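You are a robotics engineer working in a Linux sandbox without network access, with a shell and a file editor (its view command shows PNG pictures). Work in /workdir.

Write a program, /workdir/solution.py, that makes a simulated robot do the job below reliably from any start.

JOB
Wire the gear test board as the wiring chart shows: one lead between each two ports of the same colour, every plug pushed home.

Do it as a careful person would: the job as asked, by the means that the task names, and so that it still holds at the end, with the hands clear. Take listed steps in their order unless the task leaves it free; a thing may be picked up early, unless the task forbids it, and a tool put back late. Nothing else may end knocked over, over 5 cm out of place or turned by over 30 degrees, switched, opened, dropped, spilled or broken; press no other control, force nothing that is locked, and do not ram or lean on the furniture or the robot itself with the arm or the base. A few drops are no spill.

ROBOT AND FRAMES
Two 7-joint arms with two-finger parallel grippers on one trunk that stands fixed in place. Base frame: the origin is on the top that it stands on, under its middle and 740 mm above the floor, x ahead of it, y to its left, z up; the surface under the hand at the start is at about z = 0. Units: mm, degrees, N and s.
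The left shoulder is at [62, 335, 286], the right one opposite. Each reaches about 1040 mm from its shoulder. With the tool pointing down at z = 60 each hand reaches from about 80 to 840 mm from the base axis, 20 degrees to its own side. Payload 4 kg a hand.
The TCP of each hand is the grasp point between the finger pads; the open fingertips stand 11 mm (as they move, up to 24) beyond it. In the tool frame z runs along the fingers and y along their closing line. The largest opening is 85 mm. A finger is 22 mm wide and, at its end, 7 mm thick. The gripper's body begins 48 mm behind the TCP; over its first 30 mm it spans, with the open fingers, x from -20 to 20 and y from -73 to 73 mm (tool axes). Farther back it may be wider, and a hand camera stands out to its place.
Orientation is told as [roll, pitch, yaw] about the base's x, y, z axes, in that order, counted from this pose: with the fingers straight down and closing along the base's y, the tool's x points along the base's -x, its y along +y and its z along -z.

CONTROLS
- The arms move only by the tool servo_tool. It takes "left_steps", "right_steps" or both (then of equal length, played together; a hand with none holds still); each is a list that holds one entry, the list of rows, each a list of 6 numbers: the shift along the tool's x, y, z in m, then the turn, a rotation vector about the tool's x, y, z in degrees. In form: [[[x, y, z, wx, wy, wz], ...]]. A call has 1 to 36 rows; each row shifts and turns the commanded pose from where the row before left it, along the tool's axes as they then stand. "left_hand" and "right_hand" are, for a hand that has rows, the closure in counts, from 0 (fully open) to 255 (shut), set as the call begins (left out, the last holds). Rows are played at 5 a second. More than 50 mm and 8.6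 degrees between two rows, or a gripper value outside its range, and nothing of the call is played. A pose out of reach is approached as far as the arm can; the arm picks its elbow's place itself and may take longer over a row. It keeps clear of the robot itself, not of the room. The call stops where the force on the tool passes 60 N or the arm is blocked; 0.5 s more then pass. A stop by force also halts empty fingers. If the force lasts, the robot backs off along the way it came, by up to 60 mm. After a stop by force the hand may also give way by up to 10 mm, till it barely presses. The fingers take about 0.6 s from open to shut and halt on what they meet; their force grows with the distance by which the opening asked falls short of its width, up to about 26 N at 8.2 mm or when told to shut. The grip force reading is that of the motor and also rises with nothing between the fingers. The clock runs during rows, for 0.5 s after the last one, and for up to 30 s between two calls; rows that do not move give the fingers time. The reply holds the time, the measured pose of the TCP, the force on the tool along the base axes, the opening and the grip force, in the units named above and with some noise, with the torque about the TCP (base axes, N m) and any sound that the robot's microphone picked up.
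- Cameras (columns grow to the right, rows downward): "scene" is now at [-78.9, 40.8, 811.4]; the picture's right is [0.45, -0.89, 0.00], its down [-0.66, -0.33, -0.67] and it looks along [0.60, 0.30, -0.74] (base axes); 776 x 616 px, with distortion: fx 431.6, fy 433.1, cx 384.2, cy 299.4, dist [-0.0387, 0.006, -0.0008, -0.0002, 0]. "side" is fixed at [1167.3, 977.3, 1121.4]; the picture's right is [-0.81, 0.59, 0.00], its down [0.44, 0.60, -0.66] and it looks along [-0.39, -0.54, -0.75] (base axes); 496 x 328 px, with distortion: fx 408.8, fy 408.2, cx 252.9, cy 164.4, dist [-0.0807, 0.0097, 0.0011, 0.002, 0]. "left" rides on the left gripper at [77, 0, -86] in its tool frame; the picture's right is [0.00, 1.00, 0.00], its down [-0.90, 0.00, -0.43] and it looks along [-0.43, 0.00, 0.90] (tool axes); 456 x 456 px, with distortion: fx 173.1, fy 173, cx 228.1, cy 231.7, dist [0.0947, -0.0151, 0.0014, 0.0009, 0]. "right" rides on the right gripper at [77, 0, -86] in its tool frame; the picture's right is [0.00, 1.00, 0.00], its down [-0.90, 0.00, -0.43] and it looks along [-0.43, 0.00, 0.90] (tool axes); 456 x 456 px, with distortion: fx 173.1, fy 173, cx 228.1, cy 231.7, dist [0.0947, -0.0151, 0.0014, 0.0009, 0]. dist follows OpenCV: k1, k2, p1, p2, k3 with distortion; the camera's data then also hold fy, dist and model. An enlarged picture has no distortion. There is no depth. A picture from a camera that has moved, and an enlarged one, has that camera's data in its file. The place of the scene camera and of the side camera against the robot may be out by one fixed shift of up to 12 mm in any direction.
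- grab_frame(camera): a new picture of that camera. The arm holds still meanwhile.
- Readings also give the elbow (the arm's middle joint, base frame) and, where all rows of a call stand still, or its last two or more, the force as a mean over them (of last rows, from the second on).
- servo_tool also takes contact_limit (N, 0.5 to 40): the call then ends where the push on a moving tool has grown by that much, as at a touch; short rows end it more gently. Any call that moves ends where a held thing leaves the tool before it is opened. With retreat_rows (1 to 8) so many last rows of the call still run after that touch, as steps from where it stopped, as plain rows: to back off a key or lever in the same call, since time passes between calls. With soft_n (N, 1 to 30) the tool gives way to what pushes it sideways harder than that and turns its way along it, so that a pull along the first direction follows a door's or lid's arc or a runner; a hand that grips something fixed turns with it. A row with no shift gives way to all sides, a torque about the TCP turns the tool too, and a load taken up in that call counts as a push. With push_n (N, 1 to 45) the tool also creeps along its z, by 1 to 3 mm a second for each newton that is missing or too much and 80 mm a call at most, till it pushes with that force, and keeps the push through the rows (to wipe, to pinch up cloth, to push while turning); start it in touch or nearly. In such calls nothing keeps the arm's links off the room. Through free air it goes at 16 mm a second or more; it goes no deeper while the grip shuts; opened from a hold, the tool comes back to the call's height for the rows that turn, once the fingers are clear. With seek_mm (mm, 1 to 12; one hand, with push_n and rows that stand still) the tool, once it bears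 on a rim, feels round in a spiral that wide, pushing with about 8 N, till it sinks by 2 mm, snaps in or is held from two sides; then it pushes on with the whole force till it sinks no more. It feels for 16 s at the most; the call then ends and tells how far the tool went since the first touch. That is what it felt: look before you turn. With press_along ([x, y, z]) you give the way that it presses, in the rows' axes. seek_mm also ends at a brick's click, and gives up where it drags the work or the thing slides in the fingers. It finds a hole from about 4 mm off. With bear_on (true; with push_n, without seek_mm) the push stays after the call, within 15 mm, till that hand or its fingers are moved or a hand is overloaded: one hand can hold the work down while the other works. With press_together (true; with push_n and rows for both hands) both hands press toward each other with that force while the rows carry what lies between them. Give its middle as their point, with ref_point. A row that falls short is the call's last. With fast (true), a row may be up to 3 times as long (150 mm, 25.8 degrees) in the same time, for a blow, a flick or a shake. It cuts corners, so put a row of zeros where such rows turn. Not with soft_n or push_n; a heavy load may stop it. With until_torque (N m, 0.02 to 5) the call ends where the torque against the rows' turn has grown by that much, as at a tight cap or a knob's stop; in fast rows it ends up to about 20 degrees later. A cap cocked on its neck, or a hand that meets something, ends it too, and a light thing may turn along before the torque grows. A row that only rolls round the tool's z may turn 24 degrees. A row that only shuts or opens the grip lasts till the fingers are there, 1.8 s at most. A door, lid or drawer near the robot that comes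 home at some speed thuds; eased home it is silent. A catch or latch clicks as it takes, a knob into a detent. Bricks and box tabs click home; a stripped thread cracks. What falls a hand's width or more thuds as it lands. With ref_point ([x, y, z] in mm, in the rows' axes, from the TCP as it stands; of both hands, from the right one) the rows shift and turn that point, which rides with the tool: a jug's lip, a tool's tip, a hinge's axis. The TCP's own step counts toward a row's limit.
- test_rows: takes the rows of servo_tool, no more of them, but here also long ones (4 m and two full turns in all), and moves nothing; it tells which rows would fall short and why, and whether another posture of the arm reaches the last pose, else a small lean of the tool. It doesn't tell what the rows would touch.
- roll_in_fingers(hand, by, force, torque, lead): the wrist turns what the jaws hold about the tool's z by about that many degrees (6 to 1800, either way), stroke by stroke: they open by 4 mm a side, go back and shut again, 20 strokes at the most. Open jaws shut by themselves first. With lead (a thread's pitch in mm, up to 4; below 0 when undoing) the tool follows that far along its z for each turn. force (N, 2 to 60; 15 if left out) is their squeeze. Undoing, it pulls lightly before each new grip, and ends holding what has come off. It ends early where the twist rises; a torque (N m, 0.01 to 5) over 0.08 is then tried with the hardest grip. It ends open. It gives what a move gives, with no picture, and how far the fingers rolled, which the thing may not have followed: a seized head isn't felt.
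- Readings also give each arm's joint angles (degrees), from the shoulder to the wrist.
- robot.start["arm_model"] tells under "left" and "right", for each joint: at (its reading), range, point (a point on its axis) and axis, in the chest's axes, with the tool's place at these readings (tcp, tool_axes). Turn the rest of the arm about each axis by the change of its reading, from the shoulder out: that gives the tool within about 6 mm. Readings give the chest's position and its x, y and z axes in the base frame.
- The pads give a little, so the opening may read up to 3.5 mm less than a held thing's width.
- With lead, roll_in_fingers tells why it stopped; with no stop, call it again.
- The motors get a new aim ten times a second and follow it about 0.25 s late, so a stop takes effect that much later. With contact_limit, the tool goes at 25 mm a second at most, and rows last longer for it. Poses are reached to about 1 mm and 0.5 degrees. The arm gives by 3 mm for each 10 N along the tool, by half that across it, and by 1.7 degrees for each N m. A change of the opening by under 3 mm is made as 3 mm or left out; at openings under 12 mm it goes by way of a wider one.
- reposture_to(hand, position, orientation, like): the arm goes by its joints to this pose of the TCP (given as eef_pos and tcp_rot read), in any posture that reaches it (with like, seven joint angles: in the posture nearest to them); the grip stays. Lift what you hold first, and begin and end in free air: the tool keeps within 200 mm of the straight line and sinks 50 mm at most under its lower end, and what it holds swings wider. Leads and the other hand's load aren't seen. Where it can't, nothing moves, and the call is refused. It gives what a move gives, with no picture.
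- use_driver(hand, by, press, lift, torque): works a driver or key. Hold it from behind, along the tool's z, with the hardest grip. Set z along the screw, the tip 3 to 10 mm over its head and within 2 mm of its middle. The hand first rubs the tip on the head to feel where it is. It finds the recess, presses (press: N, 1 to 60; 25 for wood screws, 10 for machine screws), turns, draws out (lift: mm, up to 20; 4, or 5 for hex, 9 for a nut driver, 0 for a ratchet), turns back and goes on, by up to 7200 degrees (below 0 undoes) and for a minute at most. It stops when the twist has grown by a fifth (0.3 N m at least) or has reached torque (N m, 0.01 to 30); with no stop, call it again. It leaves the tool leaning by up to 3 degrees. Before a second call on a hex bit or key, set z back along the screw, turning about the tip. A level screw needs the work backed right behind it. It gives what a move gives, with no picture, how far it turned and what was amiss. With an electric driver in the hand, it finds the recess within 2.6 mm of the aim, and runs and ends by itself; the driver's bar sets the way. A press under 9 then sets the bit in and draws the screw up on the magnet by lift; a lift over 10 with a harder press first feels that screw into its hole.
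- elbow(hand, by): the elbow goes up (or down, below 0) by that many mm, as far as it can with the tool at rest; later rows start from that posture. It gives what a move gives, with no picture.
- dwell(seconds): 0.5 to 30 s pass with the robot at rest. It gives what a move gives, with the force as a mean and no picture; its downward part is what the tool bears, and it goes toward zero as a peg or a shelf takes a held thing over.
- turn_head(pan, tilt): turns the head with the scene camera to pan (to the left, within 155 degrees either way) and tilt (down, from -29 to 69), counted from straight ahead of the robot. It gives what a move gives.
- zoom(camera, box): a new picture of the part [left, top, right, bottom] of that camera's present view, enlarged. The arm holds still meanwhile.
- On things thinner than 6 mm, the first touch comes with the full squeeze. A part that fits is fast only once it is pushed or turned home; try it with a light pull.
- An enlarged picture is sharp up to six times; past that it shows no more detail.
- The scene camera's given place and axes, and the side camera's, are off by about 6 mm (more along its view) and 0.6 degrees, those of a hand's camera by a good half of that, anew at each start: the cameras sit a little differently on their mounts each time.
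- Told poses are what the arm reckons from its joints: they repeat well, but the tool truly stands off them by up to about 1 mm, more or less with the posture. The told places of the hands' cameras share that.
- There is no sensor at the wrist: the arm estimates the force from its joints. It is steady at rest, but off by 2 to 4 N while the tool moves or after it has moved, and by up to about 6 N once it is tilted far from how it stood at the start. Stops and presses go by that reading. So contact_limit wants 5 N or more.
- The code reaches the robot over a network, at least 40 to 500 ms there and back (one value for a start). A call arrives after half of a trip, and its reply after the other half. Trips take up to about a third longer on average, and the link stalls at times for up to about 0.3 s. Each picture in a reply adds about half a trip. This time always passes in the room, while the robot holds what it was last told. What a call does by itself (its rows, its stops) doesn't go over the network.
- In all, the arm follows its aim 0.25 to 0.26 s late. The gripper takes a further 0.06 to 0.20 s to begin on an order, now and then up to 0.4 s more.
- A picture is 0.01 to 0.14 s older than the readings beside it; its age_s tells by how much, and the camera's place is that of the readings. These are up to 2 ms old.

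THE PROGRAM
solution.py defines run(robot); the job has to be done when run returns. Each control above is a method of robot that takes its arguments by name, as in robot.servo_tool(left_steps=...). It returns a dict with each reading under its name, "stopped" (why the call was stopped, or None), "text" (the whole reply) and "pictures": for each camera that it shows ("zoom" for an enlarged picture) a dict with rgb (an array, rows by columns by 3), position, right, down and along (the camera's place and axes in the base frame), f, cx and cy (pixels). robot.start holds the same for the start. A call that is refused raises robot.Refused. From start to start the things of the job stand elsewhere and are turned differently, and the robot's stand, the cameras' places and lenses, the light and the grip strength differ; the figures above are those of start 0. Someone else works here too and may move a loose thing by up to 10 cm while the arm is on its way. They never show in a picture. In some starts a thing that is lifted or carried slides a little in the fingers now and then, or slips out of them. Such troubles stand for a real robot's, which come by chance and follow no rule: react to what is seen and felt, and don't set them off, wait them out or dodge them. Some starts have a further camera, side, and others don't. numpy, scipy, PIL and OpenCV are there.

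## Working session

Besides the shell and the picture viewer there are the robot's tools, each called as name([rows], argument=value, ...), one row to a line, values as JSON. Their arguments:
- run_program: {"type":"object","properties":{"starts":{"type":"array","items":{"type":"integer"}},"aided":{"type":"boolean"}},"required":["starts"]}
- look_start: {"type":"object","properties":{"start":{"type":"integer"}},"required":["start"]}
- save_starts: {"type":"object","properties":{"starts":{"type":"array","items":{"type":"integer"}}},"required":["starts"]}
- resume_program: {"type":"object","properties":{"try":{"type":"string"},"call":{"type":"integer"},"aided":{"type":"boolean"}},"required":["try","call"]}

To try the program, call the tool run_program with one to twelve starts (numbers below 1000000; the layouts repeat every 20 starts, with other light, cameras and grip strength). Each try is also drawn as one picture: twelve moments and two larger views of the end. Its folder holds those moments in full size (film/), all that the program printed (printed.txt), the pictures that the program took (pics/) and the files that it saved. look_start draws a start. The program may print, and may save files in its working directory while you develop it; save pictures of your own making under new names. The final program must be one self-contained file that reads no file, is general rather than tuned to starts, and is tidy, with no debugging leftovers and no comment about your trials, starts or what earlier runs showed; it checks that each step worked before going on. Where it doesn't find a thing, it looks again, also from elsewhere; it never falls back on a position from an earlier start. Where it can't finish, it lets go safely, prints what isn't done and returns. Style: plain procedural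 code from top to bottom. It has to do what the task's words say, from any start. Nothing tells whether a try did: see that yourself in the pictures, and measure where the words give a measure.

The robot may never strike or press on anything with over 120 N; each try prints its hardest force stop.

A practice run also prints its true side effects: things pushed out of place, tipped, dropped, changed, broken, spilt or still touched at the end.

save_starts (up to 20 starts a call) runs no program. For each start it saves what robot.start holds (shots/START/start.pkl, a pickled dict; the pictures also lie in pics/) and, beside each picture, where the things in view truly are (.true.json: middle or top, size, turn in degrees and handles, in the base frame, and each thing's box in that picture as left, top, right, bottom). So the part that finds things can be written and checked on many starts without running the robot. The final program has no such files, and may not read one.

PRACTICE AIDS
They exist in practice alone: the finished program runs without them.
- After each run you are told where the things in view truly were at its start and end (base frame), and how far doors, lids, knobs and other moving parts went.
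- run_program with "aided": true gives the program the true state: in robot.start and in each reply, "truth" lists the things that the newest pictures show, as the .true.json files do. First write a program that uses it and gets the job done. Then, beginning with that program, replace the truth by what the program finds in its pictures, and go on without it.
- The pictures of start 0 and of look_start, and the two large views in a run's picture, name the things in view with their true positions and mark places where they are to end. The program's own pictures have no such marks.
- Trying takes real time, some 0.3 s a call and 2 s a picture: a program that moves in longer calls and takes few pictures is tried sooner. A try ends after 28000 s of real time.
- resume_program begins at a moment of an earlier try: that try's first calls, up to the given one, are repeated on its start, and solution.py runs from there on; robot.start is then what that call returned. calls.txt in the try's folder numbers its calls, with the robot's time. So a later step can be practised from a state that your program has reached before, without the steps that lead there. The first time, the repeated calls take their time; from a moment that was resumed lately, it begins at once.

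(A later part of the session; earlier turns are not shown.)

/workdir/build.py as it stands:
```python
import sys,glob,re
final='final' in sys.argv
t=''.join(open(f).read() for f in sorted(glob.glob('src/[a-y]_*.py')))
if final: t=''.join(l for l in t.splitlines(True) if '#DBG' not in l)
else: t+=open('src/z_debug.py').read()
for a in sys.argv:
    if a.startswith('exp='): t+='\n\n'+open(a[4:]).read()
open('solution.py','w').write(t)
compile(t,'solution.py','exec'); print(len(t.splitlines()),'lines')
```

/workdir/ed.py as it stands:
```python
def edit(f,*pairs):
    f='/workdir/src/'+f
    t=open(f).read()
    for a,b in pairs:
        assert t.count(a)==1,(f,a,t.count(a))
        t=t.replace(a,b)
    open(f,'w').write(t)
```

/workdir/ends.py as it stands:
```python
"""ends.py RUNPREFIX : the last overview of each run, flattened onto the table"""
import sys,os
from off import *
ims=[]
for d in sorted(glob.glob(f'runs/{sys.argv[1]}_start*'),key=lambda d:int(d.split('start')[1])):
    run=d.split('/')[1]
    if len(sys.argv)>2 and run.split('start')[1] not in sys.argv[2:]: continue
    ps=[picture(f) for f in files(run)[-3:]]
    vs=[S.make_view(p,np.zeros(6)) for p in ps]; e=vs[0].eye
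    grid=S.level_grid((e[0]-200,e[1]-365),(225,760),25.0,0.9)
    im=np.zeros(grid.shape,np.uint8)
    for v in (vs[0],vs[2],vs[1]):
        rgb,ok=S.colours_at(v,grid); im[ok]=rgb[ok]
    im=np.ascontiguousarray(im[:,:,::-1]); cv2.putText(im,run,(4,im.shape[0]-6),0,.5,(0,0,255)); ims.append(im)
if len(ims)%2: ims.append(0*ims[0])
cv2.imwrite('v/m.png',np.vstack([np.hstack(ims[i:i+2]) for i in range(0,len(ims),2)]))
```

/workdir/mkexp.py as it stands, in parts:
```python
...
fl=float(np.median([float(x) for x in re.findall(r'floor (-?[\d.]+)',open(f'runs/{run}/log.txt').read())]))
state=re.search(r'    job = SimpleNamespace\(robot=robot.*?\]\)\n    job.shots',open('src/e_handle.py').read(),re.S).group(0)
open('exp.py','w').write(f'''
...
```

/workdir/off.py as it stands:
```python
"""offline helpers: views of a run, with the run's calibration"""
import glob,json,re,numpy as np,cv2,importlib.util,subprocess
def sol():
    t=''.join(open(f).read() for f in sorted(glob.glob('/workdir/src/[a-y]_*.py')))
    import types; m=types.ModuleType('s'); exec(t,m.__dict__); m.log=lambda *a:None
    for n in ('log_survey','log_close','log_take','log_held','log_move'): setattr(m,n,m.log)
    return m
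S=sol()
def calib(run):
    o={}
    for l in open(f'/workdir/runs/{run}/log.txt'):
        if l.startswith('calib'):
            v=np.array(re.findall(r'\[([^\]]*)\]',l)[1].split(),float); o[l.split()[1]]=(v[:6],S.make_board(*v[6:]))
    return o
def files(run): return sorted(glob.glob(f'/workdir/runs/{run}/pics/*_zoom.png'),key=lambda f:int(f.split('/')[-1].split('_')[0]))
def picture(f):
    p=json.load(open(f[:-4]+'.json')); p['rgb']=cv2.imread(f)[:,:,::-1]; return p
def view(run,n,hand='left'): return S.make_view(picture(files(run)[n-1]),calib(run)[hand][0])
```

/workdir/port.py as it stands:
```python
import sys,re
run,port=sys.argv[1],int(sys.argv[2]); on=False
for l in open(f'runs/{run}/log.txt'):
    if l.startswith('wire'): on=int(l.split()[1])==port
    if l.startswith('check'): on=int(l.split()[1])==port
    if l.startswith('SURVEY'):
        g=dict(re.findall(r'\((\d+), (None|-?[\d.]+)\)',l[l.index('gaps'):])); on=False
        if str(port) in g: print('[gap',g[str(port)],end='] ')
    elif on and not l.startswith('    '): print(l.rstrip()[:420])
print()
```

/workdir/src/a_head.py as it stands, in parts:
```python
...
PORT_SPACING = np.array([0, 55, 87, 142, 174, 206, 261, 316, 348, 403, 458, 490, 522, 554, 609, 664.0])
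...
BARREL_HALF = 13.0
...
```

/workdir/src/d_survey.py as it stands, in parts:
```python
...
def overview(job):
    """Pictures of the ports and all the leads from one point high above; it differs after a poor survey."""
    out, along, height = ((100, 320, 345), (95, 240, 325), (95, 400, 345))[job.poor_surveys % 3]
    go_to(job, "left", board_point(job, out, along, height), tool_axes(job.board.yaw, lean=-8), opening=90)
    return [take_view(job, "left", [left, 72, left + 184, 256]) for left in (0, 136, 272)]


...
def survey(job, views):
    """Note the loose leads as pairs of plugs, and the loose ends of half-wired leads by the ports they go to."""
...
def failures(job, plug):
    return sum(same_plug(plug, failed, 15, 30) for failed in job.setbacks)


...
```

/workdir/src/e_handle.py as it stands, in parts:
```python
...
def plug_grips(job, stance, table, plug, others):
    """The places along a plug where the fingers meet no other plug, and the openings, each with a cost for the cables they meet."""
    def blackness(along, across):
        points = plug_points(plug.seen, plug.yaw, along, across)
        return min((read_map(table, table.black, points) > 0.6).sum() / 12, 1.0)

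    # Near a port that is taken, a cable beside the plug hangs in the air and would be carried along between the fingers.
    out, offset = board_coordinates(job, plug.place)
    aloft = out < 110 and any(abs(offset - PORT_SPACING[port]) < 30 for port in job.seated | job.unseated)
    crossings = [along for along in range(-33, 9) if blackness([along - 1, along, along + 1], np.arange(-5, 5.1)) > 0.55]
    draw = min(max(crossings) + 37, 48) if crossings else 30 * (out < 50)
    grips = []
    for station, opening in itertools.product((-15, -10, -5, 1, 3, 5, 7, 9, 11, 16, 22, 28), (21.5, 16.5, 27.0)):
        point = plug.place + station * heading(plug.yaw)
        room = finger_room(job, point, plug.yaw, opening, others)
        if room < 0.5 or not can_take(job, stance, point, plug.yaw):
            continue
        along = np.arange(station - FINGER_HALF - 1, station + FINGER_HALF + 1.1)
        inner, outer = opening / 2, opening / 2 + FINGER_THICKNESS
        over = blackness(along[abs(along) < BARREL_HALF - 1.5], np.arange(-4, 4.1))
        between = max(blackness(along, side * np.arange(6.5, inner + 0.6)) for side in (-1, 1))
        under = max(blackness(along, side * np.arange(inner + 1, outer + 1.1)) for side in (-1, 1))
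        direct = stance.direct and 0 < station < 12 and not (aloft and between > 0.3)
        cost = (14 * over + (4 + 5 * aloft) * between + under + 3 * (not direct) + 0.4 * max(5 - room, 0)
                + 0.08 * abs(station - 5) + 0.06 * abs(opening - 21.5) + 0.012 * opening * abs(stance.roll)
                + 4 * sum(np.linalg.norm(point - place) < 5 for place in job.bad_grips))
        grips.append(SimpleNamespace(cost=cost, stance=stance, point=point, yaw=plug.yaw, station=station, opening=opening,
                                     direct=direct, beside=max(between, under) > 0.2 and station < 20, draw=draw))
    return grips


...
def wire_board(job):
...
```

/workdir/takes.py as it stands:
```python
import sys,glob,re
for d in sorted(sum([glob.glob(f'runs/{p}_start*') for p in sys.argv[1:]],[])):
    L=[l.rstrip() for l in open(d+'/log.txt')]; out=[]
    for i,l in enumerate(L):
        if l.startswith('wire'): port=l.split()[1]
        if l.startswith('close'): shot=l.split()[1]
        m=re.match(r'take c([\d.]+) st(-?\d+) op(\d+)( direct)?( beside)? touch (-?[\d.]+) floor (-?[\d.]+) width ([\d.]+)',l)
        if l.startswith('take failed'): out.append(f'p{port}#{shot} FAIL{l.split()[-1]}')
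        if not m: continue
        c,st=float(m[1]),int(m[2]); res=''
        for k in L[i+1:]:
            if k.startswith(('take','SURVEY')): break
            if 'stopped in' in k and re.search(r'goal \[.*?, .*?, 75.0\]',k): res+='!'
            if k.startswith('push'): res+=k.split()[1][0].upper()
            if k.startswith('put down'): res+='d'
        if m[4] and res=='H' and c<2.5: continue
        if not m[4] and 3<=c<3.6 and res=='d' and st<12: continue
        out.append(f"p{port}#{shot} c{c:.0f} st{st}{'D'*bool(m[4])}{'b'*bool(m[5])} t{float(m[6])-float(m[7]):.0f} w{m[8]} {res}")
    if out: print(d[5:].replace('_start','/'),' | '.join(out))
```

```bash
cd /workdir && python - <<'EOF'
from ed import edit
edit('e_handle.py',('over = blackness(along[abs(along) < BARREL_HALF - 1.5], np.arange(-4, 4.1))','over = blackness(along[(along > -11.5) & (along < 8.5)], np.arange(-4, 4.1))'),
('any(abs(offset - PORT_SPACING[port]) < 30 for port in job.seated | job.unseated)','any(abs(offset - PORT_SPACING[port]) < 25 + out / 4 for port in job.seated | job.unseated)'),
('''                + 4 * sum(np.linalg.norm(point - place) < 5 for place in job.bad_grips))''','''                + 2 * failures(job, plug) + 4 * sum(np.linalg.norm(point - place) < 5 for place in job.bad_grips))'''))
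EOF
grep zoom runs/019_start39/calls.txt | sed -n '90,94p' | tr '\n' ';'; python lg.py 019_start39 17 17 | cut -c1-150 | head -3
cat > body.py <<'EOF'
job.tries[99] = 30
wire_board(job)
survey(job, overview(job))
print(sorted(job.seated))
EOF
python mkexp.py 019_start39 0,1,2,3,4,5,7,8,9,10,11,12,13,14,15 "" body.py
```

```text
458 722.4 s zoom;475 741.9 s zoom;476 742.2 s zoom;477 742.6 s zoom;479 747.0 s zoom;SURVEY 17 shot 93 t 741.6 plugs 1 seated 15 minlike 1.21 leads [] tails [(6,0,[7.0,40.0])] 
wire 6 [635. 164. 6.] -51 [left, 0, 0, 0, True_, -1.0]
close 94 [([0.2, -0.4], 0, 1.23)]
1380 lines
```

resume_program(try="019_start39", call=477)

```text
start 39: the program ran to its end; ended at 852 s after 66 calls; force stops 0; side effects: none; picture: runs/022_start39/film.png
truly, at the start (base frame, mm): gear lead middle [802.0, -126.0, 3.0]; white plug middle [711.0, -100.0, 6.0], turned 62.0 degrees; white plug middle [730.0, -65.0, 6.0], turned 64.0 degrees; gear lead middle [730.0, -66.0, 2.0]; white plug middle [641.0, -32.0, 6.0], turned 56.0 degrees; white plug middle [662.0, 0.0, 6.0], turned 56.0 degrees; gear lead middle [769.0, 49.0, 2.0]; white plug middle [675.0, 43.0, 6.0], turned 82.0 degrees; white plug middle [680.0, 80.0, 6.0], turned 82.0 degrees; gear lead middle [724.0, 103.0, 2.0]; white plug middle [629.0, 121.0, 6.0], turned 58.0 degrees; white plug middle [650.0, 153.0, 6.0], turned 58.0 degrees; gear lead middle [715.0, 283.0, 2.0]; white plug middle [643.0, 223.0, 6.0], turned 118.0 degrees; white plug middle [625.0, 256.0, 6.0], turned 118.0 degrees; gear lead middle [713.0, 328.0, 4.0]
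truly, at the end (base frame, mm): gear lead middle [654.0, -104.0, 16.0]; white plug middle [563.0, -127.0, 30.0], turned 90.0 degrees; white plug middle [563.0, -72.0, 30.0], turned 90.0 degrees; gear lead middle [654.0, -12.0, 16.0]; white plug middle [563.0, -40.0, 30.0], turned 90.0 degrees; white plug middle [563.0, 15.0, 30.0], turned 90.0 degrees; gear lead middle [649.0, 129.0, 17.0]; white plug middle [563.0, 79.0, 30.0], turned 89.0 degrees; white plug middle [563.0, 189.0, 30.0], turned 90.0 degrees; gear lead middle [651.0, 104.0, 16.0]; white plug middle [563.0, 47.0, 30.0], turned 90.0 degrees; white plug middle [563.0, 134.0, 30.0], turned 90.0 degrees; gear lead middle [649.0, 292.0, 18.0]; white plug middle [563.0, 221.0, 30.0], turned 90.0 degrees; white plug middle [563.0, 363.0, 30.0], turned 90.0 degrees; gear lead middle [653.0, 304.0, 13.0]
[0, 1, 2, 3, 4, 5, 6, 7, 8, 9, 10, 11, 12, 13, 14, 15]
```

```bash
cd /workdir && python lg.py 022_start39 0 30 | cut -c1-130 | grep -v "^shot\|^close"; cat > body.py <<'EOF'
job.tries[99] = 37
real = next_task
def once(job, looks):
    globals()["next_task"] = real
    t = job.tails[7]
    return min((p for p in job.plugs if p is not t), key=lambda p: np.linalg.norm(p.place - t.place)), 7
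globals()["next_task"] = once
wire_board(job)
survey(job, overview(job))
print(sorted(job.seated))
EOF
python mkexp.py 019_start55 5 "" body.py
```

```text
SURVEY 1 shot 3 t 744.5 plugs 1 seated 15 minlike 1.2 leads [] tails [(6,0,[6.0,40.0])] 
wire 6 [635. 164. 6.] -51 [left, 0, 0, 0, True_, -1.0]
take c12.8 st107 op16 touch 0.8 floor 0.5 width 1.7 [717. 95. 2.] -39 [left, 0, 0, -9, False, 3.69]
draw 45 21.0
put down [620. 133. 6.] 0
SURVEY 2 shot 7 t 778.9 plugs 1 seated 15 minlike 1.25 leads [] tails [(6,0,[6.0,40.0])] 
wire 6 [600. 190. 6.] -60 [left, 0, -11, 0, True_, 1.88]
take c7.4 st28 op16 touch 0.1 floor 0.5 width 5.9
draw 41 41.0
put down [610. 133. 6.] 0
wire 6 [610. 133. 6.] 0 [left, 0, 0, 0, True_, -1.0]
take c0.0 st5 op21 direct touch 0.5 floor 0.5 width 10.9
draw 30 30.0
held dip -0.2 nose -0.7 aside 1.2 [0.17 0.11]
push home -0.6:21(0.2,-0.0)
SURVEY 3 shot 16 t 850.5 plugs 0 seated 16 minlike 9 leads [] tails [] 
1386 lines
```

resume_program(try="019_start55", call=60)

```text
start 55: the program ran to its end; ended at 282 s after 135 calls; force stops 0; side effects: none; picture: runs/023_start55/film.png
truly, at the start (base frame, mm): gear lead middle [836.0, -64.0, 2.0]; white plug middle [756.0, -113.0, 6.0], turned 109.0 degrees; white plug middle [743.0, -77.0, 6.0], turned 109.0 degrees; gear lead middle [776.0, -20.0, 2.0]; white plug middle [682.0, -30.0, 6.0], turned 87.0 degrees; white plug middle [686.0, 7.0, 6.0], turned 84.0 degrees; gear lead middle [684.0, -67.0, 10.0]; white plug middle [605.0, -32.0, 5.0], turned -107.0 degrees; white plug middle [615.0, -3.0, 6.0], turned -138.0 degrees; gear lead middle [724.0, 193.0, 4.0]; white plug middle [645.0, 137.0, 5.0], turned 116.0 degrees; white plug middle [634.0, 174.0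, 5.0], turned 113.0 degrees; gear lead middle [727.0, 250.0, 3.0]; white plug middle [637.0, 242.0, 5.0], turned 83.0 degrees; white plug middle [634.0, 280.0, 6.0], turned 83.0 degrees; gear lead middle [752.0, 377.0, 2.0]
truly, at the end (base frame, mm): gear lead middle [836.0, -64.0, 2.0]; white plug middle [756.0, -113.0, 6.0], turned 109.0 degrees; white plug middle [743.0, -77.0, 6.0], turned 109.0 degrees; gear lead middle [681.0, 99.0, 9.0]; white plug middle [674.0, -24.0, 6.0], turned 158.0 degrees; white plug middle [563.0, 134.0, 30.0], turned 90.0 degrees; gear lead middle [684.0, -67.0, 10.0]; white plug middle [605.0, -32.0, 5.0], turned -107.0 degrees; white plug middle [615.0, -3.0, 6.0], turned -138.0 degrees; gear lead middle [652.0, 133.0, 16.0]; white plug middle [563.0, 79.0, 30.0], turned 90.0 degrees; white plug middle [563.0, 189.0, 30.0], turned 90.0 degrees; gear lead middle [662.0, 218.0, 8.0]; white plug middle [633.0, 310.0, 6.0], turned 40.0 degrees; white plug middle [636.0, 289.0, 5.0], turned 41.0 degrees; gear lead middle [752.0, 377.0, 2.0]
[5, 6, 7]
```

```bash
cd /workdir && python lg.py 023_start55 0 30 | cut -c1-130 | grep -v "^shot\|^close\|^pull\|^held"; python -c "
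import cv2,numpy as np,glob
fs=sorted(glob.glob('runs/023_start55/s*.jpg'))
ims=[cv2.imread(f)[:260,280:660] for f in fs]
while len(ims)%3: ims.append(0*ims[0])
cv2.imwrite('v/m.png',np.vstack([np.hstack(ims[i:i+3]) for i in range(0,len(ims),3)]))"
```

```text
SURVEY 1 shot 3 t 91.5 plugs 15 seated 1 minlike 1.24 leads [(4,10,0),(0,1,1),(5,8,1),(13,14,1),(7,12,1),(3,9,4),(6,11,6)] tails [
wire 7 [631. 233. 6.] -47 [left, 0, 0, 0, True_, -1.0]
take c0.0 st5 op21 direct touch 0.3 floor 0.3 width 10.8
push home 0.1:20(-0.1,-0.2)
SURVEY 2 shot 8 t 127.3 plugs 14 seated 2 minlike 1.26 leads [(2,11,-4),(0,1,-4),(12,13,-4),(3,7,-3),(6,10,-3),(5,8,3),(4,9,18)] t
wiring 7 -8.34
grip in port, width 10.8
put down [611. 329. 6.] 0
SURVEY 3 shot 11 t 162.4 plugs 15 seated 1 minlike 1.25 leads [(3,11,-4),(13,14,-4),(0,1,-4),(8,12,-4),(4,7,-3),(5,9,2),(2,10,5)] 
wire 7 [574. 196. 6.] 6 [left, 0, 0, 9, False, 3.12]
take c3.0 st5 op21 touch 0.1 floor 0.3 width 10.8
draw 30 30.0
put down [621. 179. 6.] 0
wire 7 [621. 179. 6.] 0 [left, 0, 0, 0, True_, -1.0]
take c0.0 st5 op21 direct touch 0.3 floor 0.3 width 10.8
draw 18 18.0
push home 0.3:19(-0.1,-0.0)
SURVEY 4 shot 17 t 221.2 plugs 14 seated 2 minlike 1.25 leads [(2,9,-4),(12,13,-4),(0,1,-4),(6,7,-3),(5,11,-3),(3,10,3),(4,8,5)] t
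wiring 7 31.54
wire 6 [686. 8. 6.] -6 [left, 0, 0, -9, False, 3.70]
take c3.0 st5 op21 touch 0.2 floor 0.3 width 10.8
put down [641. 124. 6.] 0
wire 6 [641. 124. 6.] 0 [left, 0, 0, 0, True_, -0.84]
take c0.0 st5 op21 direct touch 0.3 floor 0.3 width 10.8
push home 0.8:22(-0.4,-0.2)
SURVEY 5 shot 26 t 282.2 plugs 13 seated 3 minlike 1.26 leads [(0,1,-4),(5,8,-4),(11,12,-4),(4,9,-3),(3,6,2),(7,10,3)] tails [(4,2
```

View /workdir/v/m.png

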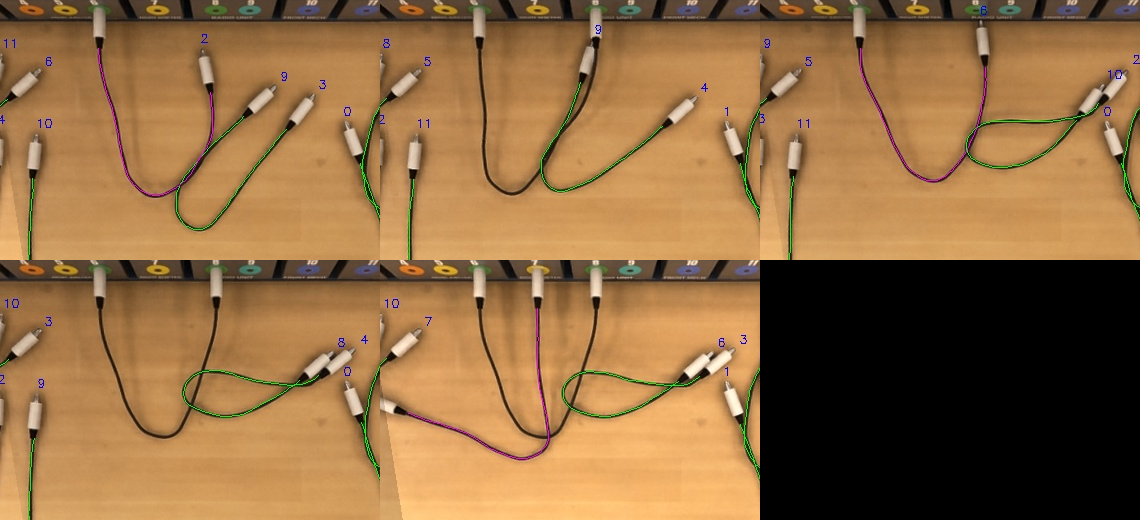

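```bash
cd /workdir && python build.py && cp -r src src_024
```

```text
1361 lines
```

run_program(starts=[65,66,67,69,70,71,72,73,74,77,78,79])

```text
start 65: the program ran to its end; ended at 689 s after 503 calls; force stops 0; side effects: none; picture: runs/024_start65/film.png
truly, at the start (base frame, mm): gear lead middle [747.0, 25.0, 4.0]; white plug middle [664.0, -26.0, 5.0], turned 113.0 degrees; white plug middle [657.0, 9.0, 5.0], turned 108.0 degrees; gear lead middle [751.0, 78.0, 3.0]; white plug middle [666.0, 53.0, 5.0], turned 93.0 degrees; white plug middle [651.0, 88.0, 6.0], turned 95.0 degrees; gear lead middle [758.0, 193.0, 2.0]; white plug middle [678.0, 144.0, 6.0], turned 110.0 degrees; white plug middle [665.0, 179.0, 6.0], turned 110.0 degrees; gear lead middle [763.0, 255.0, 2.0]; white plug middle [671.0, 234.0, 6.0], turned 91.0 degrees; white plug middle [670.0, 272.0, 6.0], turned 91.0 degrees; gear lead middle [670.0, 292.0, 2.0]; white plug middle [596.0, 231.0, 6.0], turned 92.0 degrees; white plug middle [595.0, 269.0, 6.0], turned 92.0 degrees; gear lead middle [692.0, 441.0, 2.0]
truly, at the end (base frame, mm): gear lead middle [652.0, 16.0, 16.0]; white plug middle [563.0, -27.0, 30.0], turned 90.0 degrees; white plug middle [563.0, 28.0, 30.0], turned 90.0 degrees; gear lead middle [653.0, 78.0, 16.0]; white plug middle [563.0, 60.0, 30.0], turned 90.0 degrees; white plug middle [563.0, 115.0, 30.0], turned 90.0 degrees; gear lead middle [653.0, 191.0, 16.0]; white plug middle [563.0, 147.0, 30.0], turned 90.0 degrees; white plug middle [563.0, 234.0, 30.0], turned 90.0 degrees; gear lead middle [651.0, 233.0, 15.0]; white plug middle [563.0, 179.0, 30.0], turned 90.0 degrees; white plug middle [563.0, 289.0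, 30.0], turned 90.0 degrees; gear lead middle [643.0, 404.0, 18.0]; white plug middle [563.0, 321.0, 30.0], turned 90.0 degrees; white plug middle [563.0, 463.0, 30.0], turned 90.0 degrees; gear lead middle [654.0, 403.0, 14.0]
setbacks 0 put downs 1 mends 0
All leads are wired and pushed home.

start 66: the program ran to its end; ended at 1009 s after 627 calls; force stops 0; side effects: none; picture: runs/024_start66/film.png
truly, at the start (base frame, mm): gear lead middle [700.0, -68.0, 2.0]; white plug middle [635.0, -136.0, 6.0], turned 124.0 degrees; white plug middle [613.0, -104.0, 6.0], turned 124.0 degrees; gear lead middle [808.0, -19.0, 2.0]; white plug middle [718.0, -45.0, 6.0], turned 94.0 degrees; white plug middle [715.0, -6.0, 6.0], turned 93.0 degrees; gear lead middle [714.0, 36.0, 2.0]; white plug middle [620.0, 51.0, 6.0], turned 70.0 degrees; white plug middle [634.0, 86.0, 6.0], turned 70.0 degrees; gear lead middle [761.0, 149.0, 2.0]; white plug middle [667.0, 146.0, 6.0], turned 80.0 degrees; white plug middle [674.0, 184.0, 6.0], turned 80.0 degrees; gear lead middle [701.0, 232.0, 2.0]; white plug middle [607.0, 238.0, 6.0], turned 74.0 degrees; white plug middle [617.0, 275.0, 6.0], turned 74.0 degrees; gear lead middle [797.0, 313.0, 2.0]
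truly, at the end (base frame, mm): gear lead middle [654.0, -99.0, 15.0]; white plug middle [563.0, -127.0, 30.0], turned 90.0 degrees; white plug middle [563.0, -72.0, 30.0], turned 90.0 degrees; gear lead middle [653.0, -5.0, 16.0]; white plug middle [563.0, -40.0, 30.0], turned 90.0 degrees; white plug middle [563.0, 15.0, 30.0], turned 90.0 degrees; gear lead middle [653.0, 91.0, 15.0]; white plug middle [563.0, 47.0, 30.0], turned 90.0 degrees; white plug middle [563.0, 134.0, 30.0], turned 90.0 degrees; gear lead middle [652.0, 134.0, 16.0]; white plug middle [563.0, 79.0, 30.0], turned 90.0 degrees; white plug middle [563.0, 189.0, 30.0], turned 90.0 degrees; gear lead middle [647.0, 296.0, 18.0]; white plug middle [563.0, 221.0, 30.0], turned 90.0 degrees; white plug middle [563.0, 363.0, 30.0], turned 90.0 degrees; gear lead middle [654.0, 303.0, 14.0]
setbacks 6 put downs 6 mends 0
All leads are wired and pushed home.

start 67: the program ran to its end; ended at 694 s after 522 calls; force stops 0; side effects: none; picture: runs/024_start67/film.png
truly, at the start (base frame, mm): gear lead middle [714.0, -146.0, 2.0]; white plug middle [623.0, -120.0, 6.0], turned 63.0 degrees; white plug middle [641.0, -87.0, 6.0], turned 63.0 degrees; gear lead middle [702.0, 4.0, 2.0]; white plug middle [611.0, -20.0, 6.0], turned 93.0 degrees; white plug middle [609.0, 18.0, 6.0], turned 93.0 degrees; gear lead middle [738.0, 100.0, 2.0]; white plug middle [647.0, 76.0, 6.0], turned 93.0 degrees; white plug middle [644.0, 114.0, 6.0], turned 93.0 degrees; gear lead middle [719.0, 171.0, 2.0]; white plug middle [626.0, 154.0, 6.0], turned 89.0 degrees; white plug middle [627.0, 192.0, 6.0], turned 89.0 degrees; gear lead middle [727.0, 248.0, 2.0]; white plug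 middle [634.0, 234.0, 6.0], turned 87.0 degrees; white plug middle [636.0, 272.0, 6.0], turned 87.0 degrees; gear lead middle [785.0, 386.0, 3.0]
truly, at the end (base frame, mm): gear lead middle [654.0, -101.0, 16.0]; white plug middle [563.0, -127.0, 30.0], turned 90.0 degrees; white plug middle [563.0, -72.0, 30.0], turned 90.0 degrees; gear lead middle [654.0, -14.0, 16.0]; white plug middle [563.0, -40.0, 30.0], turned 90.0 degrees; white plug middle [563.0, 15.0, 30.0], turned 90.0 degrees; gear lead middle [653.0, 89.0, 15.0]; white plug middle [563.0, 47.0, 30.0], turned 90.0 degrees; white plug middle [563.0, 134.0, 30.0], turned 90.0 degrees; gear lead middle [652.0, 134.0, 17.0]; white plug middle [563.0, 79.0, 30.0], turned 90.0 degrees; white plug middle [563.0, 189.0, 30.0], turned 90.0 degrees; gear lead middle [648.0, 289.0, 18.0]; white plug middle [563.0, 221.0, 30.0], turned 90.0 degrees; white plug middle [563.0, 363.0, 30.0], turned 90.0 degrees; gear lead middle [654.0, 302.0, 14.0]
setbacks 1 put downs 2 mends 0
All leads are wired and pushed home.

start 69: the program ran to its end; ended at 938 s after 544 calls; force stops 0; side effects: none; picture: runs/024_start69/film.png
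truly, at the start (base frame, mm): gear lead middle [761.0, -128.0, 2.0]; white plug middle [667.0, -137.0, 6.0], turned 84.0 degrees; white plug middle [671.0, -99.0, 6.0], turned 84.0 degrees; gear lead middle [713.0, 6.0, 2.0]; white plug middle [637.0, -34.0, 6.0], turned 123.0 degrees; white plug middle [617.0, -2.0, 6.0], turned 123.0 degrees; gear lead middle [775.0, 49.0, 2.0]; white plug middle [682.0, 34.0, 6.0], turned 87.0 degrees; white plug middle [684.0, 72.0, 6.0], turned 87.0 degrees; gear lead middle [739.0, 143.0, 2.0]; white plug middle [649.0, 118.0, 6.0], turned 94.0 degrees; white plug middle [646.0, 156.0, 6.0], turned 94.0 degrees; gear lead middle [695.0, 217.0, 2.0]; white plug middle [602.0, 206.0, 6.0], turned 85.0 degrees; white plug middle [605.0, 244.0, 6.0], turned 85.0 degrees; gear lead middle [754.0, 337.0, 3.0]
truly, at the end (base frame, mm): gear lead middle [654.0, -98.0, 15.0]; white plug middle [563.0, -127.0, 30.0], turned 90.0 degrees; white plug middle [563.0, -72.0, 30.0], turned 90.0 degrees; gear lead middle [649.0, -35.0, 18.0]; white plug middle [563.0, -40.0, 30.0], turned 90.0 degrees; white plug middle [563.0, 15.0, 30.0], turned 90.0 degrees; gear lead middle [641.0, 125.0, 29.0]; white plug middle [563.0, 79.0, 30.0], turned 90.0 degrees; white plug middle [563.0, 189.0, 30.0], turned 90.0 degrees; gear lead middle [652.0, 98.0, 16.0]; white plug middle [563.0, 47.0, 30.0], turned 90.0 degrees; white plug middle [563.0, 134.0, 30.0], turned 90.0 degrees; gear lead middle [648.0, 289.0, 17.0]; white plug middle [563.0, 221.0, 30.0], turned 90.0 degrees; white plug middle [563.0, 363.0, 30.0], turned 90.0 degrees; gear lead middle [650.0, 290.0, 21.0]
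setbacks 2 put downs 2 mends 0
All leads are wired and pushed home.

start 70: the program ran to its end; ended at 689 s after 489 calls; force stops 0; side effects: none; picture: runs/024_start70/film.png
truly, at the start (base frame, mm): gear lead middle [750.0, -8.0, 2.0]; white plug middle [656.0, -9.0, 6.0], turned 79.0 degrees; white plug middle [663.0, 28.0, 6.0], turned 79.0 degrees; gear lead middle [815.0, 70.0, 2.0]; white plug middle [722.0, 90.0, 6.0], turned 66.0 degrees; white plug middle [738.0, 125.0, 6.0], turned 67.0 degrees; gear lead middle [716.0, 121.0, 2.0]; white plug middle [622.0, 126.0, 6.0], turned 75.0 degrees; white plug middle [632.0, 163.0, 6.0], turned 75.0 degrees; gear lead middle [716.0, 259.0, 2.0]; white plug middle [637.0, 208.0, 6.0], turned 111.0 degrees; white plug middle [623.0, 244.0, 6.0], turned 111.0 degrees; gear lead middle [737.0, 325.0, 2.0]; white plug middle [646.0, 302.0, 6.0], turned 93.0 degrees; white plug middle [644.0, 340.0, 6.0], turned 93.0 degrees; gear lead middle [770.0, 406.0, 2.0]
truly, at the end (base frame, mm): gear lead middle [654.0, -1.0, 16.0]; white plug middle [563.0, -27.0, 30.0], turned 90.0 degrees; white plug middle [563.0, 28.0, 30.0], turned 90.0 degrees; gear lead middle [654.0, 87.0, 16.0]; white plug middle [563.0, 60.0, 30.0], turned 90.0 degrees; white plug middle [564.0, 115.0, 31.0], turned 89.0 degrees; gear lead middle [650.0, 221.0, 18.0]; white plug middle [563.0, 179.0, 30.0], turned 90.0 degrees; white plug middle [563.0, 289.0, 30.0], turned 90.0 degrees; gear lead middle [652.0, 199.0, 16.0]; white plug middle [563.0, 147.0, 30.0], turned 90.0 degrees; white plug middle [563.0, 234.0, 30.0], turned 90.0 degrees; gear lead middle [648.0, 393.0, 15.0]; white plug middle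 [563.0, 321.0, 30.0], turned 90.0 degrees; white plug middle [563.0, 463.0, 30.0], turned 90.0 degrees; gear lead middle [654.0, 401.0, 16.0]
setbacks 0 put downs 0 mends 0
All leads are wired and pushed home.

start 71: the program ran to its end; ended at 686 s after 506 calls; force stops 0; side effects: none; picture: runs/024_start71/film.png
truly, at the start (base frame, mm): gear lead middle [796.0, -56.0, 1.0]; white plug middle [713.0, -99.0, 5.0], turned 105.0 degrees; white plug middle [703.0, -62.0, 5.0], turned 105.0 degrees; gear lead middle [697.0, -39.0, 2.0]; white plug middle [602.0, -43.0, 6.0], turned 56.0 degrees; white plug middle [624.0, -12.0, 6.0], turned 56.0 degrees; gear lead middle [638.0, 33.0, 2.0]; white plug middle [544.0, 46.0, 6.0], turned 70.0 degrees; white plug middle [557.0, 82.0, 6.0], turned 70.0 degrees; gear lead middle [656.0, 120.0, 2.0]; white plug middle [568.0, 154.0, 6.0], turned 58.0 degrees; white plug middle [589.0, 186.0, 6.0], turned 58.0 degrees; gear lead middle [658.0, 283.0, 2.0]; white plug middle [576.0, 238.0, 6.0], turned 107.0 degrees; white plug middle [565.0, 274.0, 6.0], turned 107.0 degrees; gear lead middle [650.0, 328.0, 6.0]
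truly, at the end (base frame, mm): gear lead middle [604.0, -100.0, 15.0]; white plug middle [513.0, -127.0, 30.0], turned 90.0 degrees; white plug middle [513.0, -72.0, 30.0], turned 91.0 degrees; gear lead middle [594.0, 20.0, 19.0]; white plug middle [513.0, -40.0, 30.0], turned 90.0 degrees; white plug middle [513.0, 15.0, 30.0], turned 90.0 degrees; gear lead middle [602.0, 89.0, 12.0]; white plug middle [513.0, 47.0, 30.0], turned 90.0 degrees; white plug middle [513.0, 134.0, 30.0], turned 90.0 degrees; gear lead middle [602.0, 135.0, 16.0]; white plug middle [513.0, 79.0, 30.0], turned 90.0 degrees; white plug middle [513.0, 189.0, 30.0], turned 90.0 degrees; gear lead middle [598.0, 291.0, 15.0]; white plug middle [513.0, 221.0, 30.0], turned 90.0 degrees; white plug middle [513.0, 363.0, 30.0], turned 90.0 degrees; gear lead middle [603.0, 439.0, 15.0]
setbacks 0 put downs 1 mends 0
All leads are wired and pushed home.

start 72: the program ran to its end; ended at 670 s after 496 calls; force stops 0; side effects: none; picture: runs/024_start72/film.png
truly, at the start (base frame, mm): gear lead middle [768.0, -11.0, 2.0]; white plug middle [682.0, -59.0, 5.0], turned 110.0 degrees; white plug middle [678.0, -23.0, 6.0], turned 106.0 degrees; gear lead middle [751.0, 43.0, 3.0]; white plug middle [659.0, 40.0, 5.0], turned 80.0 degrees; white plug middle [661.0, 79.0, 6.0], turned 79.0 degrees; gear lead middle [658.0, 25.0, 3.0]; white plug middle [566.0, 42.0, 6.0], turned 67.0 degrees; white plug middle [581.0, 77.0, 6.0], turned 67.0 degrees; gear lead middle [667.0, 154.0, 2.0]; white plug middle [573.0, 146.0, 6.0], turned 83.0 degrees; white plug middle [577.0, 184.0, 6.0], turned 83.0 degrees; gear lead middle [683.0, 257.0, 2.0]; white plug middle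 [591.0, 237.0, 6.0], turned 91.0 degrees; white plug middle [590.0, 275.0, 6.0], turned 91.0 degrees; gear lead middle [677.0, 332.0, 2.0]
truly, at the end (base frame, mm): gear lead middle [604.0, -41.0, 17.0]; white plug middle [513.0, -77.0, 30.0], turned 90.0 degrees; white plug middle [513.0, -22.0, 30.0], turned 90.0 degrees; gear lead middle [602.0, 22.0, 16.0]; white plug middle [513.0, 10.0, 30.0], turned 90.0 degrees; white plug middle [513.0, 65.0, 30.0], turned 90.0 degrees; gear lead middle [603.0, 142.0, 16.0]; white plug middle [513.0, 97.0, 30.0], turned 90.0 degrees; white plug middle [513.0, 184.0, 30.0], turned 90.0 degrees; gear lead middle [602.0, 183.0, 15.0]; white plug middle [513.0, 129.0, 30.0], turned 90.0 degrees; white plug middle [513.0, 239.0, 30.0], turned 90.0 degrees; gear lead middle [598.0, 343.0, 15.0]; white plug middle [513.0, 271.0, 30.0], turned 90.0 degrees; white plug middle [513.0, 413.0, 30.0], turned 90.0 degrees; gear lead middle [604.0, 352.0, 16.0]
setbacks 0 put downs 0 mends 0
All leads are wired and pushed home.

start 73: the program ran to its end; ended at 789 s after 536 calls; force stops 0; side effects: none; picture: runs/024_start73/film.png
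truly, at the start (base frame, mm): gear lead middle [804.0, -139.0, 2.0]; white plug middle [711.0, -125.0, 6.0], turned 70.0 degrees; white plug middle [724.0, -89.0, 6.0], turned 70.0 degrees; gear lead middle [743.0, -1.0, 3.0]; white plug middle [649.0, -15.0, 5.0], turned 87.0 degrees; white plug middle [652.0, 24.0, 6.0], turned 86.0 degrees; gear lead middle [700.0, 41.0, 2.0]; white plug middle [609.0, 68.0, 6.0], turned 61.0 degrees; white plug middle [628.0, 102.0, 6.0], turned 61.0 degrees; gear lead middle [783.0, 138.0, 2.0]; white plug middle [689.0, 127.0, 6.0], turned 85.0 degrees; white plug middle [692.0, 165.0, 6.0], turned 85.0 degrees; gear lead middle [729.0, 282.0, 2.0]; white plug middle [645.0, 238.0, 6.0], turned 107.0 degrees; white plug middle [636.0, 275.0, 6.0], turned 101.0 degrees; gear lead middle [737.0, 344.0, 2.0]
truly, at the end (base frame, mm): gear lead middle [654.0, -101.0, 16.0]; white plug middle [563.0, -127.0, 30.0], turned 90.0 degrees; white plug middle [563.0, -72.0, 30.0], turned 90.0 degrees; gear lead middle [654.0, -14.0, 16.0]; white plug middle [563.0, -40.0, 30.0], turned 90.0 degrees; white plug middle [563.0, 15.0, 30.0], turned 90.0 degrees; gear lead middle [653.0, 91.0, 16.0]; white plug middle [563.0, 47.0, 30.0], turned 90.0 degrees; white plug middle [563.0, 134.0, 30.0], turned 90.0 degrees; gear lead middle [652.0, 133.0, 16.0]; white plug middle [563.0, 79.0, 30.0], turned 90.0 degrees; white plug middle [563.0, 189.0, 30.0], turned 90.0 degrees; gear lead middle [648.0, 291.0, 17.0]; white plug middle [563.0, 221.0, 30.0], turned 90.0 degrees; white plug middle [563.0, 363.0, 30.0], turned 91.0 degrees; gear lead middle [654.0, 302.0, 14.0]
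setbacks 2 put downs 2 mends 0
All leads are wired and pushed home.

start 74: the program ran to its end; ended at 723 s after 536 calls; force stops 0; side effects: none; picture: runs/024_start74/film.png
truly, at the start (base frame, mm): gear lead middle [699.0, -148.0, 2.0]; white plug middle [605.0, -148.0, 6.0], turned 78.0 degrees; white plug middle [613.0, -111.0, 6.0], turned 78.0 degrees; gear lead middle [650.0, -11.0, 2.0]; white plug middle [556.0, -18.0, 6.0], turned 83.0 degrees; white plug middle [561.0, 20.0, 6.0], turned 83.0 degrees; gear lead middle [699.0, 75.0, 2.0]; white plug middle [605.0, 63.0, 6.0], turned 85.0 degrees; white plug middle [608.0, 101.0, 6.0], turned 85.0 degrees; gear lead middle [646.0, 154.0, 2.0]; white plug middle [553.0, 139.0, 6.0], turned 88.0 degrees; white plug middle [555.0, 177.0, 6.0], turned 88.0 degrees; gear lead middle [677.0, 226.0, 2.0]; white plug middle [582.0, 222.0, 6.0], turned 81.0 degrees; white plug middle [589.0, 260.0, 6.0], turned 81.0 degrees; gear lead middle [688.0, 335.0, 2.0]
truly, at the end (base frame, mm): gear lead middle [604.0, -98.0, 16.0]; white plug middle [513.0, -127.0, 30.0], turned 90.0 degrees; white plug middle [513.0, -72.0, 30.0], turned 90.0 degrees; gear lead middle [604.0, -14.0, 16.0]; white plug middle [513.0, -40.0, 30.0], turned 90.0 degrees; white plug middle [513.0, 15.0, 30.0], turned 90.0 degrees; gear lead middle [592.0, 85.0, 19.0]; white plug middle [513.0, 47.0, 30.0], turned 90.0 degrees; white plug middle [513.0, 134.0, 30.0], turned 90.0 degrees; gear lead middle [602.0, 132.0, 17.0]; white plug middle [513.0, 79.0, 30.0], turned 90.0 degrees; white plug middle [513.0, 189.0, 30.0], turned 90.0 degrees; gear lead middle [599.0, 291.0, 18.0]; white plug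 middle [513.0, 221.0, 30.0], turned 90.0 degrees; white plug middle [513.0, 363.0, 30.0], turned 90.0 degrees; gear lead middle [603.0, 302.0, 14.0]
setbacks 1 put downs 2 mends 0
All leads are wired and pushed home.

start 77: the program ran to its end; ended at 826 s after 524 calls; force stops 0; side effects: none; picture: runs/024_start77/film.png
truly, at the start (base frame, mm): gear lead middle [749.0, -107.0, 2.0]; white plug middle [655.0, -112.0, 6.0], turned 81.0 degrees; white plug middle [661.0, -74.0, 6.0], turned 81.0 degrees; gear lead middle [796.0, -33.0, 2.0]; white plug middle [701.0, -37.0, 6.0], turned 81.0 degrees; white plug middle [707.0, 0.0, 6.0], turned 81.0 degrees; gear lead middle [782.0, 92.0, 2.0]; white plug middle [689.0, 75.0, 6.0], turned 88.0 degrees; white plug middle [690.0, 113.0, 6.0], turned 88.0 degrees; gear lead middle [679.0, 143.0, 4.0]; white plug middle [619.0, 68.0, 6.0], turned 121.0 degrees; white plug middle [599.0, 101.0, 5.0], turned 121.0 degrees; gear lead middle [700.0, 180.0, 2.0]; white plug middle [613.0, 145.0, 6.0], turned 101.0 degrees; white plug middle [606.0, 182.0, 6.0], turned 101.0 degrees; gear lead middle [707.0, 244.0, 2.0]
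truly, at the end (base frame, mm): gear lead middle [654.0, -99.0, 16.0]; white plug middle [563.0, -127.0, 30.0], turned 90.0 degrees; white plug middle [563.0, -72.0, 30.0], turned 90.0 degrees; gear lead middle [654.0, -15.0, 16.0]; white plug middle [563.0, -40.0, 30.0], turned 90.0 degrees; white plug middle [563.0, 15.0, 30.0], turned 90.0 degrees; gear lead middle [639.0, 124.0, 17.0]; white plug middle [563.0, 47.0, 30.0], turned 90.0 degrees; white plug middle [563.0, 134.0, 30.0], turned 90.0 degrees; gear lead middle [650.0, 140.0, 16.0]; white plug middle [563.0, 79.0, 30.0], turned 90.0 degrees; white plug middle [563.0, 189.0, 30.0], turned 90.0 degrees; gear lead middle [649.0, 292.0, 18.0]; white plug middle [563.0, 221.0, 30.0], turned 90.0 degrees; white plug middle [563.0, 363.0, 30.0], turned 90.0 degrees; gear lead middle [654.0, 305.0, 15.0]
setbacks 0 put downs 2 mends 0
All leads are wired and pushed home.

start 78: the program ran to its end; ended at 810 s after 528 calls; force stops 0; side effects: none; picture: runs/024_start78/film.png
truly, at the start (base frame, mm): gear lead middle [777.0, -117.0, 3.0]; white plug middle [690.0, -156.0, 6.0], turned 101.0 degrees; white plug middle [683.0, -116.0, 6.0], turned 105.0 degrees; gear lead middle [688.0, -72.0, 2.0]; white plug middle [602.0, -34.0, 6.0], turned 55.0 degrees; white plug middle [623.0, -3.0, 6.0], turned 55.0 degrees; gear lead middle [789.0, 59.0, 2.0]; white plug middle [694.0, 60.0, 6.0], turned 78.0 degrees; white plug middle [703.0, 97.0, 6.0], turned 78.0 degrees; gear lead middle [773.0, 202.0, 4.0]; white plug middle [692.0, 155.0, 6.0], turned 110.0 degrees; white plug middle [678.0, 190.0, 6.0], turned 109.0 degrees; gear lead middle [703.0, 186.0, 2.0]; white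 plug middle [611.0, 168.0, 6.0], turned 89.0 degrees; white plug middle [611.0, 206.0, 6.0], turned 89.0 degrees; gear lead middle [688.0, 310.0, 2.0]
truly, at the end (base frame, mm): gear lead middle [654.0, -98.0, 15.0]; white plug middle [563.0, -127.0, 30.0], turned 90.0 degrees; white plug middle [563.0, -72.0, 30.0], turned 90.0 degrees; gear lead middle [654.0, -13.0, 15.0]; white plug middle [563.0, -40.0, 30.0], turned 90.0 degrees; white plug middle [563.0, 15.0, 30.0], turned 90.0 degrees; gear lead middle [653.0, 90.0, 15.0]; white plug middle [563.0, 47.0, 30.0], turned 90.0 degrees; white plug middle [563.0, 134.0, 30.0], turned 90.0 degrees; gear lead middle [652.0, 133.0, 16.0]; white plug middle [563.0, 79.0, 30.0], turned 90.0 degrees; white plug middle [563.0, 189.0, 30.0], turned 90.0 degrees; gear lead middle [649.0, 291.0, 18.0]; white plug middle [563.0, 221.0, 30.0], turned 90.0 degrees; white plug middle [563.0, 363.0, 30.0], turned 90.0 degrees; gear lead middle [654.0, 305.0, 15.0]
setbacks 1 put downs 2 mends 0
All leads are wired and pushed home.

start 79: the program ran to its end; ended at 779 s after 510 calls; force stops 0; side effects: none; picture: runs/024_start79/film.png
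truly, at the start (base frame, mm): gear lead middle [802.0, -126.0, 3.0]; white plug middle [711.0, -100.0, 6.0], turned 62.0 degrees; white plug middle [730.0, -65.0, 6.0], turned 64.0 degrees; gear lead middle [730.0, -66.0, 2.0]; white plug middle [641.0, -32.0, 6.0], turned 56.0 degrees; white plug middle [662.0, 0.0, 6.0], turned 56.0 degrees; gear lead middle [769.0, 49.0, 2.0]; white plug middle [675.0, 43.0, 6.0], turned 82.0 degrees; white plug middle [680.0, 80.0, 6.0], turned 82.0 degrees; gear lead middle [724.0, 103.0, 2.0]; white plug middle [629.0, 121.0, 6.0], turned 58.0 degrees; white plug middle [650.0, 153.0, 6.0], turned 58.0 degrees; gear lead middle [715.0, 283.0, 2.0]; white plug middle [643.0, 222.0, 6.0], turned 118.0 degrees; white plug middle [625.0, 256.0, 6.0], turned 118.0 degrees; gear lead middle [713.0, 328.0, 4.0]
truly, at the end (base frame, mm): gear lead middle [654.0, -99.0, 16.0]; white plug middle [563.0, -127.0, 30.0], turned 90.0 degrees; white plug middle [563.0, -72.0, 30.0], turned 90.0 degrees; gear lead middle [654.0, -13.0, 16.0]; white plug middle [563.0, -40.0, 30.0], turned 90.0 degrees; white plug middle [563.0, 15.0, 30.0], turned 90.0 degrees; gear lead middle [653.0, 89.0, 16.0]; white plug middle [563.0, 47.0, 30.0], turned 90.0 degrees; white plug middle [563.0, 134.0, 30.0], turned 90.0 degrees; gear lead middle [651.0, 142.0, 15.0]; white plug middle [563.0, 79.0, 30.0], turned 90.0 degrees; white plug middle [563.0, 189.0, 30.0], turned 90.0 degrees; gear lead middle [649.0, 291.0, 18.0]; white plug middle [563.0, 221.0, 30.0], turned 90.0 degrees; white plug middle [563.0, 363.0, 30.0], turned 90.0 degrees; gear lead middle [653.0, 303.0, 13.0]
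setbacks 1 put downs 0 mends 0
All leads are wired and pushed home.
```

```bash
cd /workdir; python ends.py 024; python takes.py 024; python port.py 024_start70 3 | cut -c1-600 | tail -5; for d in runs/024_*; do grep SURVEY $d/log.txt | tail -1 | sed 's/.*gaps//' | python -c "
import sys;g=eval(sys.stdin.read());v=[x[1] for x in g];print('$d'[-2:],len(v),min(v),max(v),end='; ')"; done
```

```text
024/66 p5#40 FAIL4.6 | p5#44 c7 st22 t2 w10.9 d | p2#60 c2 st1Db t3 w10.9 d | p14#82 c4 st5Db t4 w10.9 d | p11#104 FAIL4.3 | p11#108 c10 st67 t2 w2.3 d | p11#112 FAIL4.6 | p11#116 FAIL4.3 | p11#120 c10 st22 t2 w10.9 d
024/67 p14#70 c5 st-5b t3 w10.8 d | p11#95 c8 st28 t3 w1.5 d
024/69 p3#50 FAIL14.1 | p3#54 c2 st11D t0 w10.8 H | p6#74 c7 st22 t0 w10.8 d | p14#90 FAIL4.9 | p12#94 c6 st16 t4 w10.8 d | p14#100 c4 st7Db t0 w10.8 H
024/70 p2#74 c2 st5D t-0 w10.8 H | p3#79 c4 st1Db t3 w10.8 H
024/73 p11#70 c10 st59 t0 w2.4 d | p11#74 c5 st5Db t3 w10.8 H | p12#89 c9 st51 t0 w1.5 d
024/74 p5#65 c6 st28 t0 w6.8 d | p5#70 c5 st22 t0 w10.8 d
024/77 p6#80 c1 st5Db t-0 w10.8 d | p5#92 c6 st22 t3 w7.5 d
024/78 p14#91 c5 st28 t0 w6.4 d
024/79 p1#20 c3 st7Db t0 w10.9 H | p7#65 FAIL4.6
shot 80 []
held dip 1.6 nose -1.6 aside 0.0 [0.22 0.13]
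hole [ 0.1 -0.9] 0.8
push home [0. 2.] 11.4:0(-0.1,-0.6) 10.0:0(0.1,-1.2) 8.2:1(-0.3,-1.0) 7.6:3(0.1,-1.0) 6.2:6(0.4,-0.6) 5.2:9(-0.1,-0.6) 4.6:11(0.2,-0.3) 3.4:13(0.2,-0.5) 0.8:11(0.4,-0.9)S -0.6:14(0.0,-0.7) -0.7:17(0.1,-0.6)
[gap 0.4] [gap 0.2] [gap 0.2] 
65 16 -0.3 0.7; 66 16 -0.1 0.9; 67 16 0.2 0.5; 69 16 -0.5 -0.0; 70 16 0.2 0.7; 71 16 -0.8 0.4; 72 16 -0.1 0.2; 73 16 0.5 1.0; 74 16 -0.6 0.4; 77 16 -0.6 0.7; 78 16 -0.1 0.4; 79 16 -0.0 0.5; 
```

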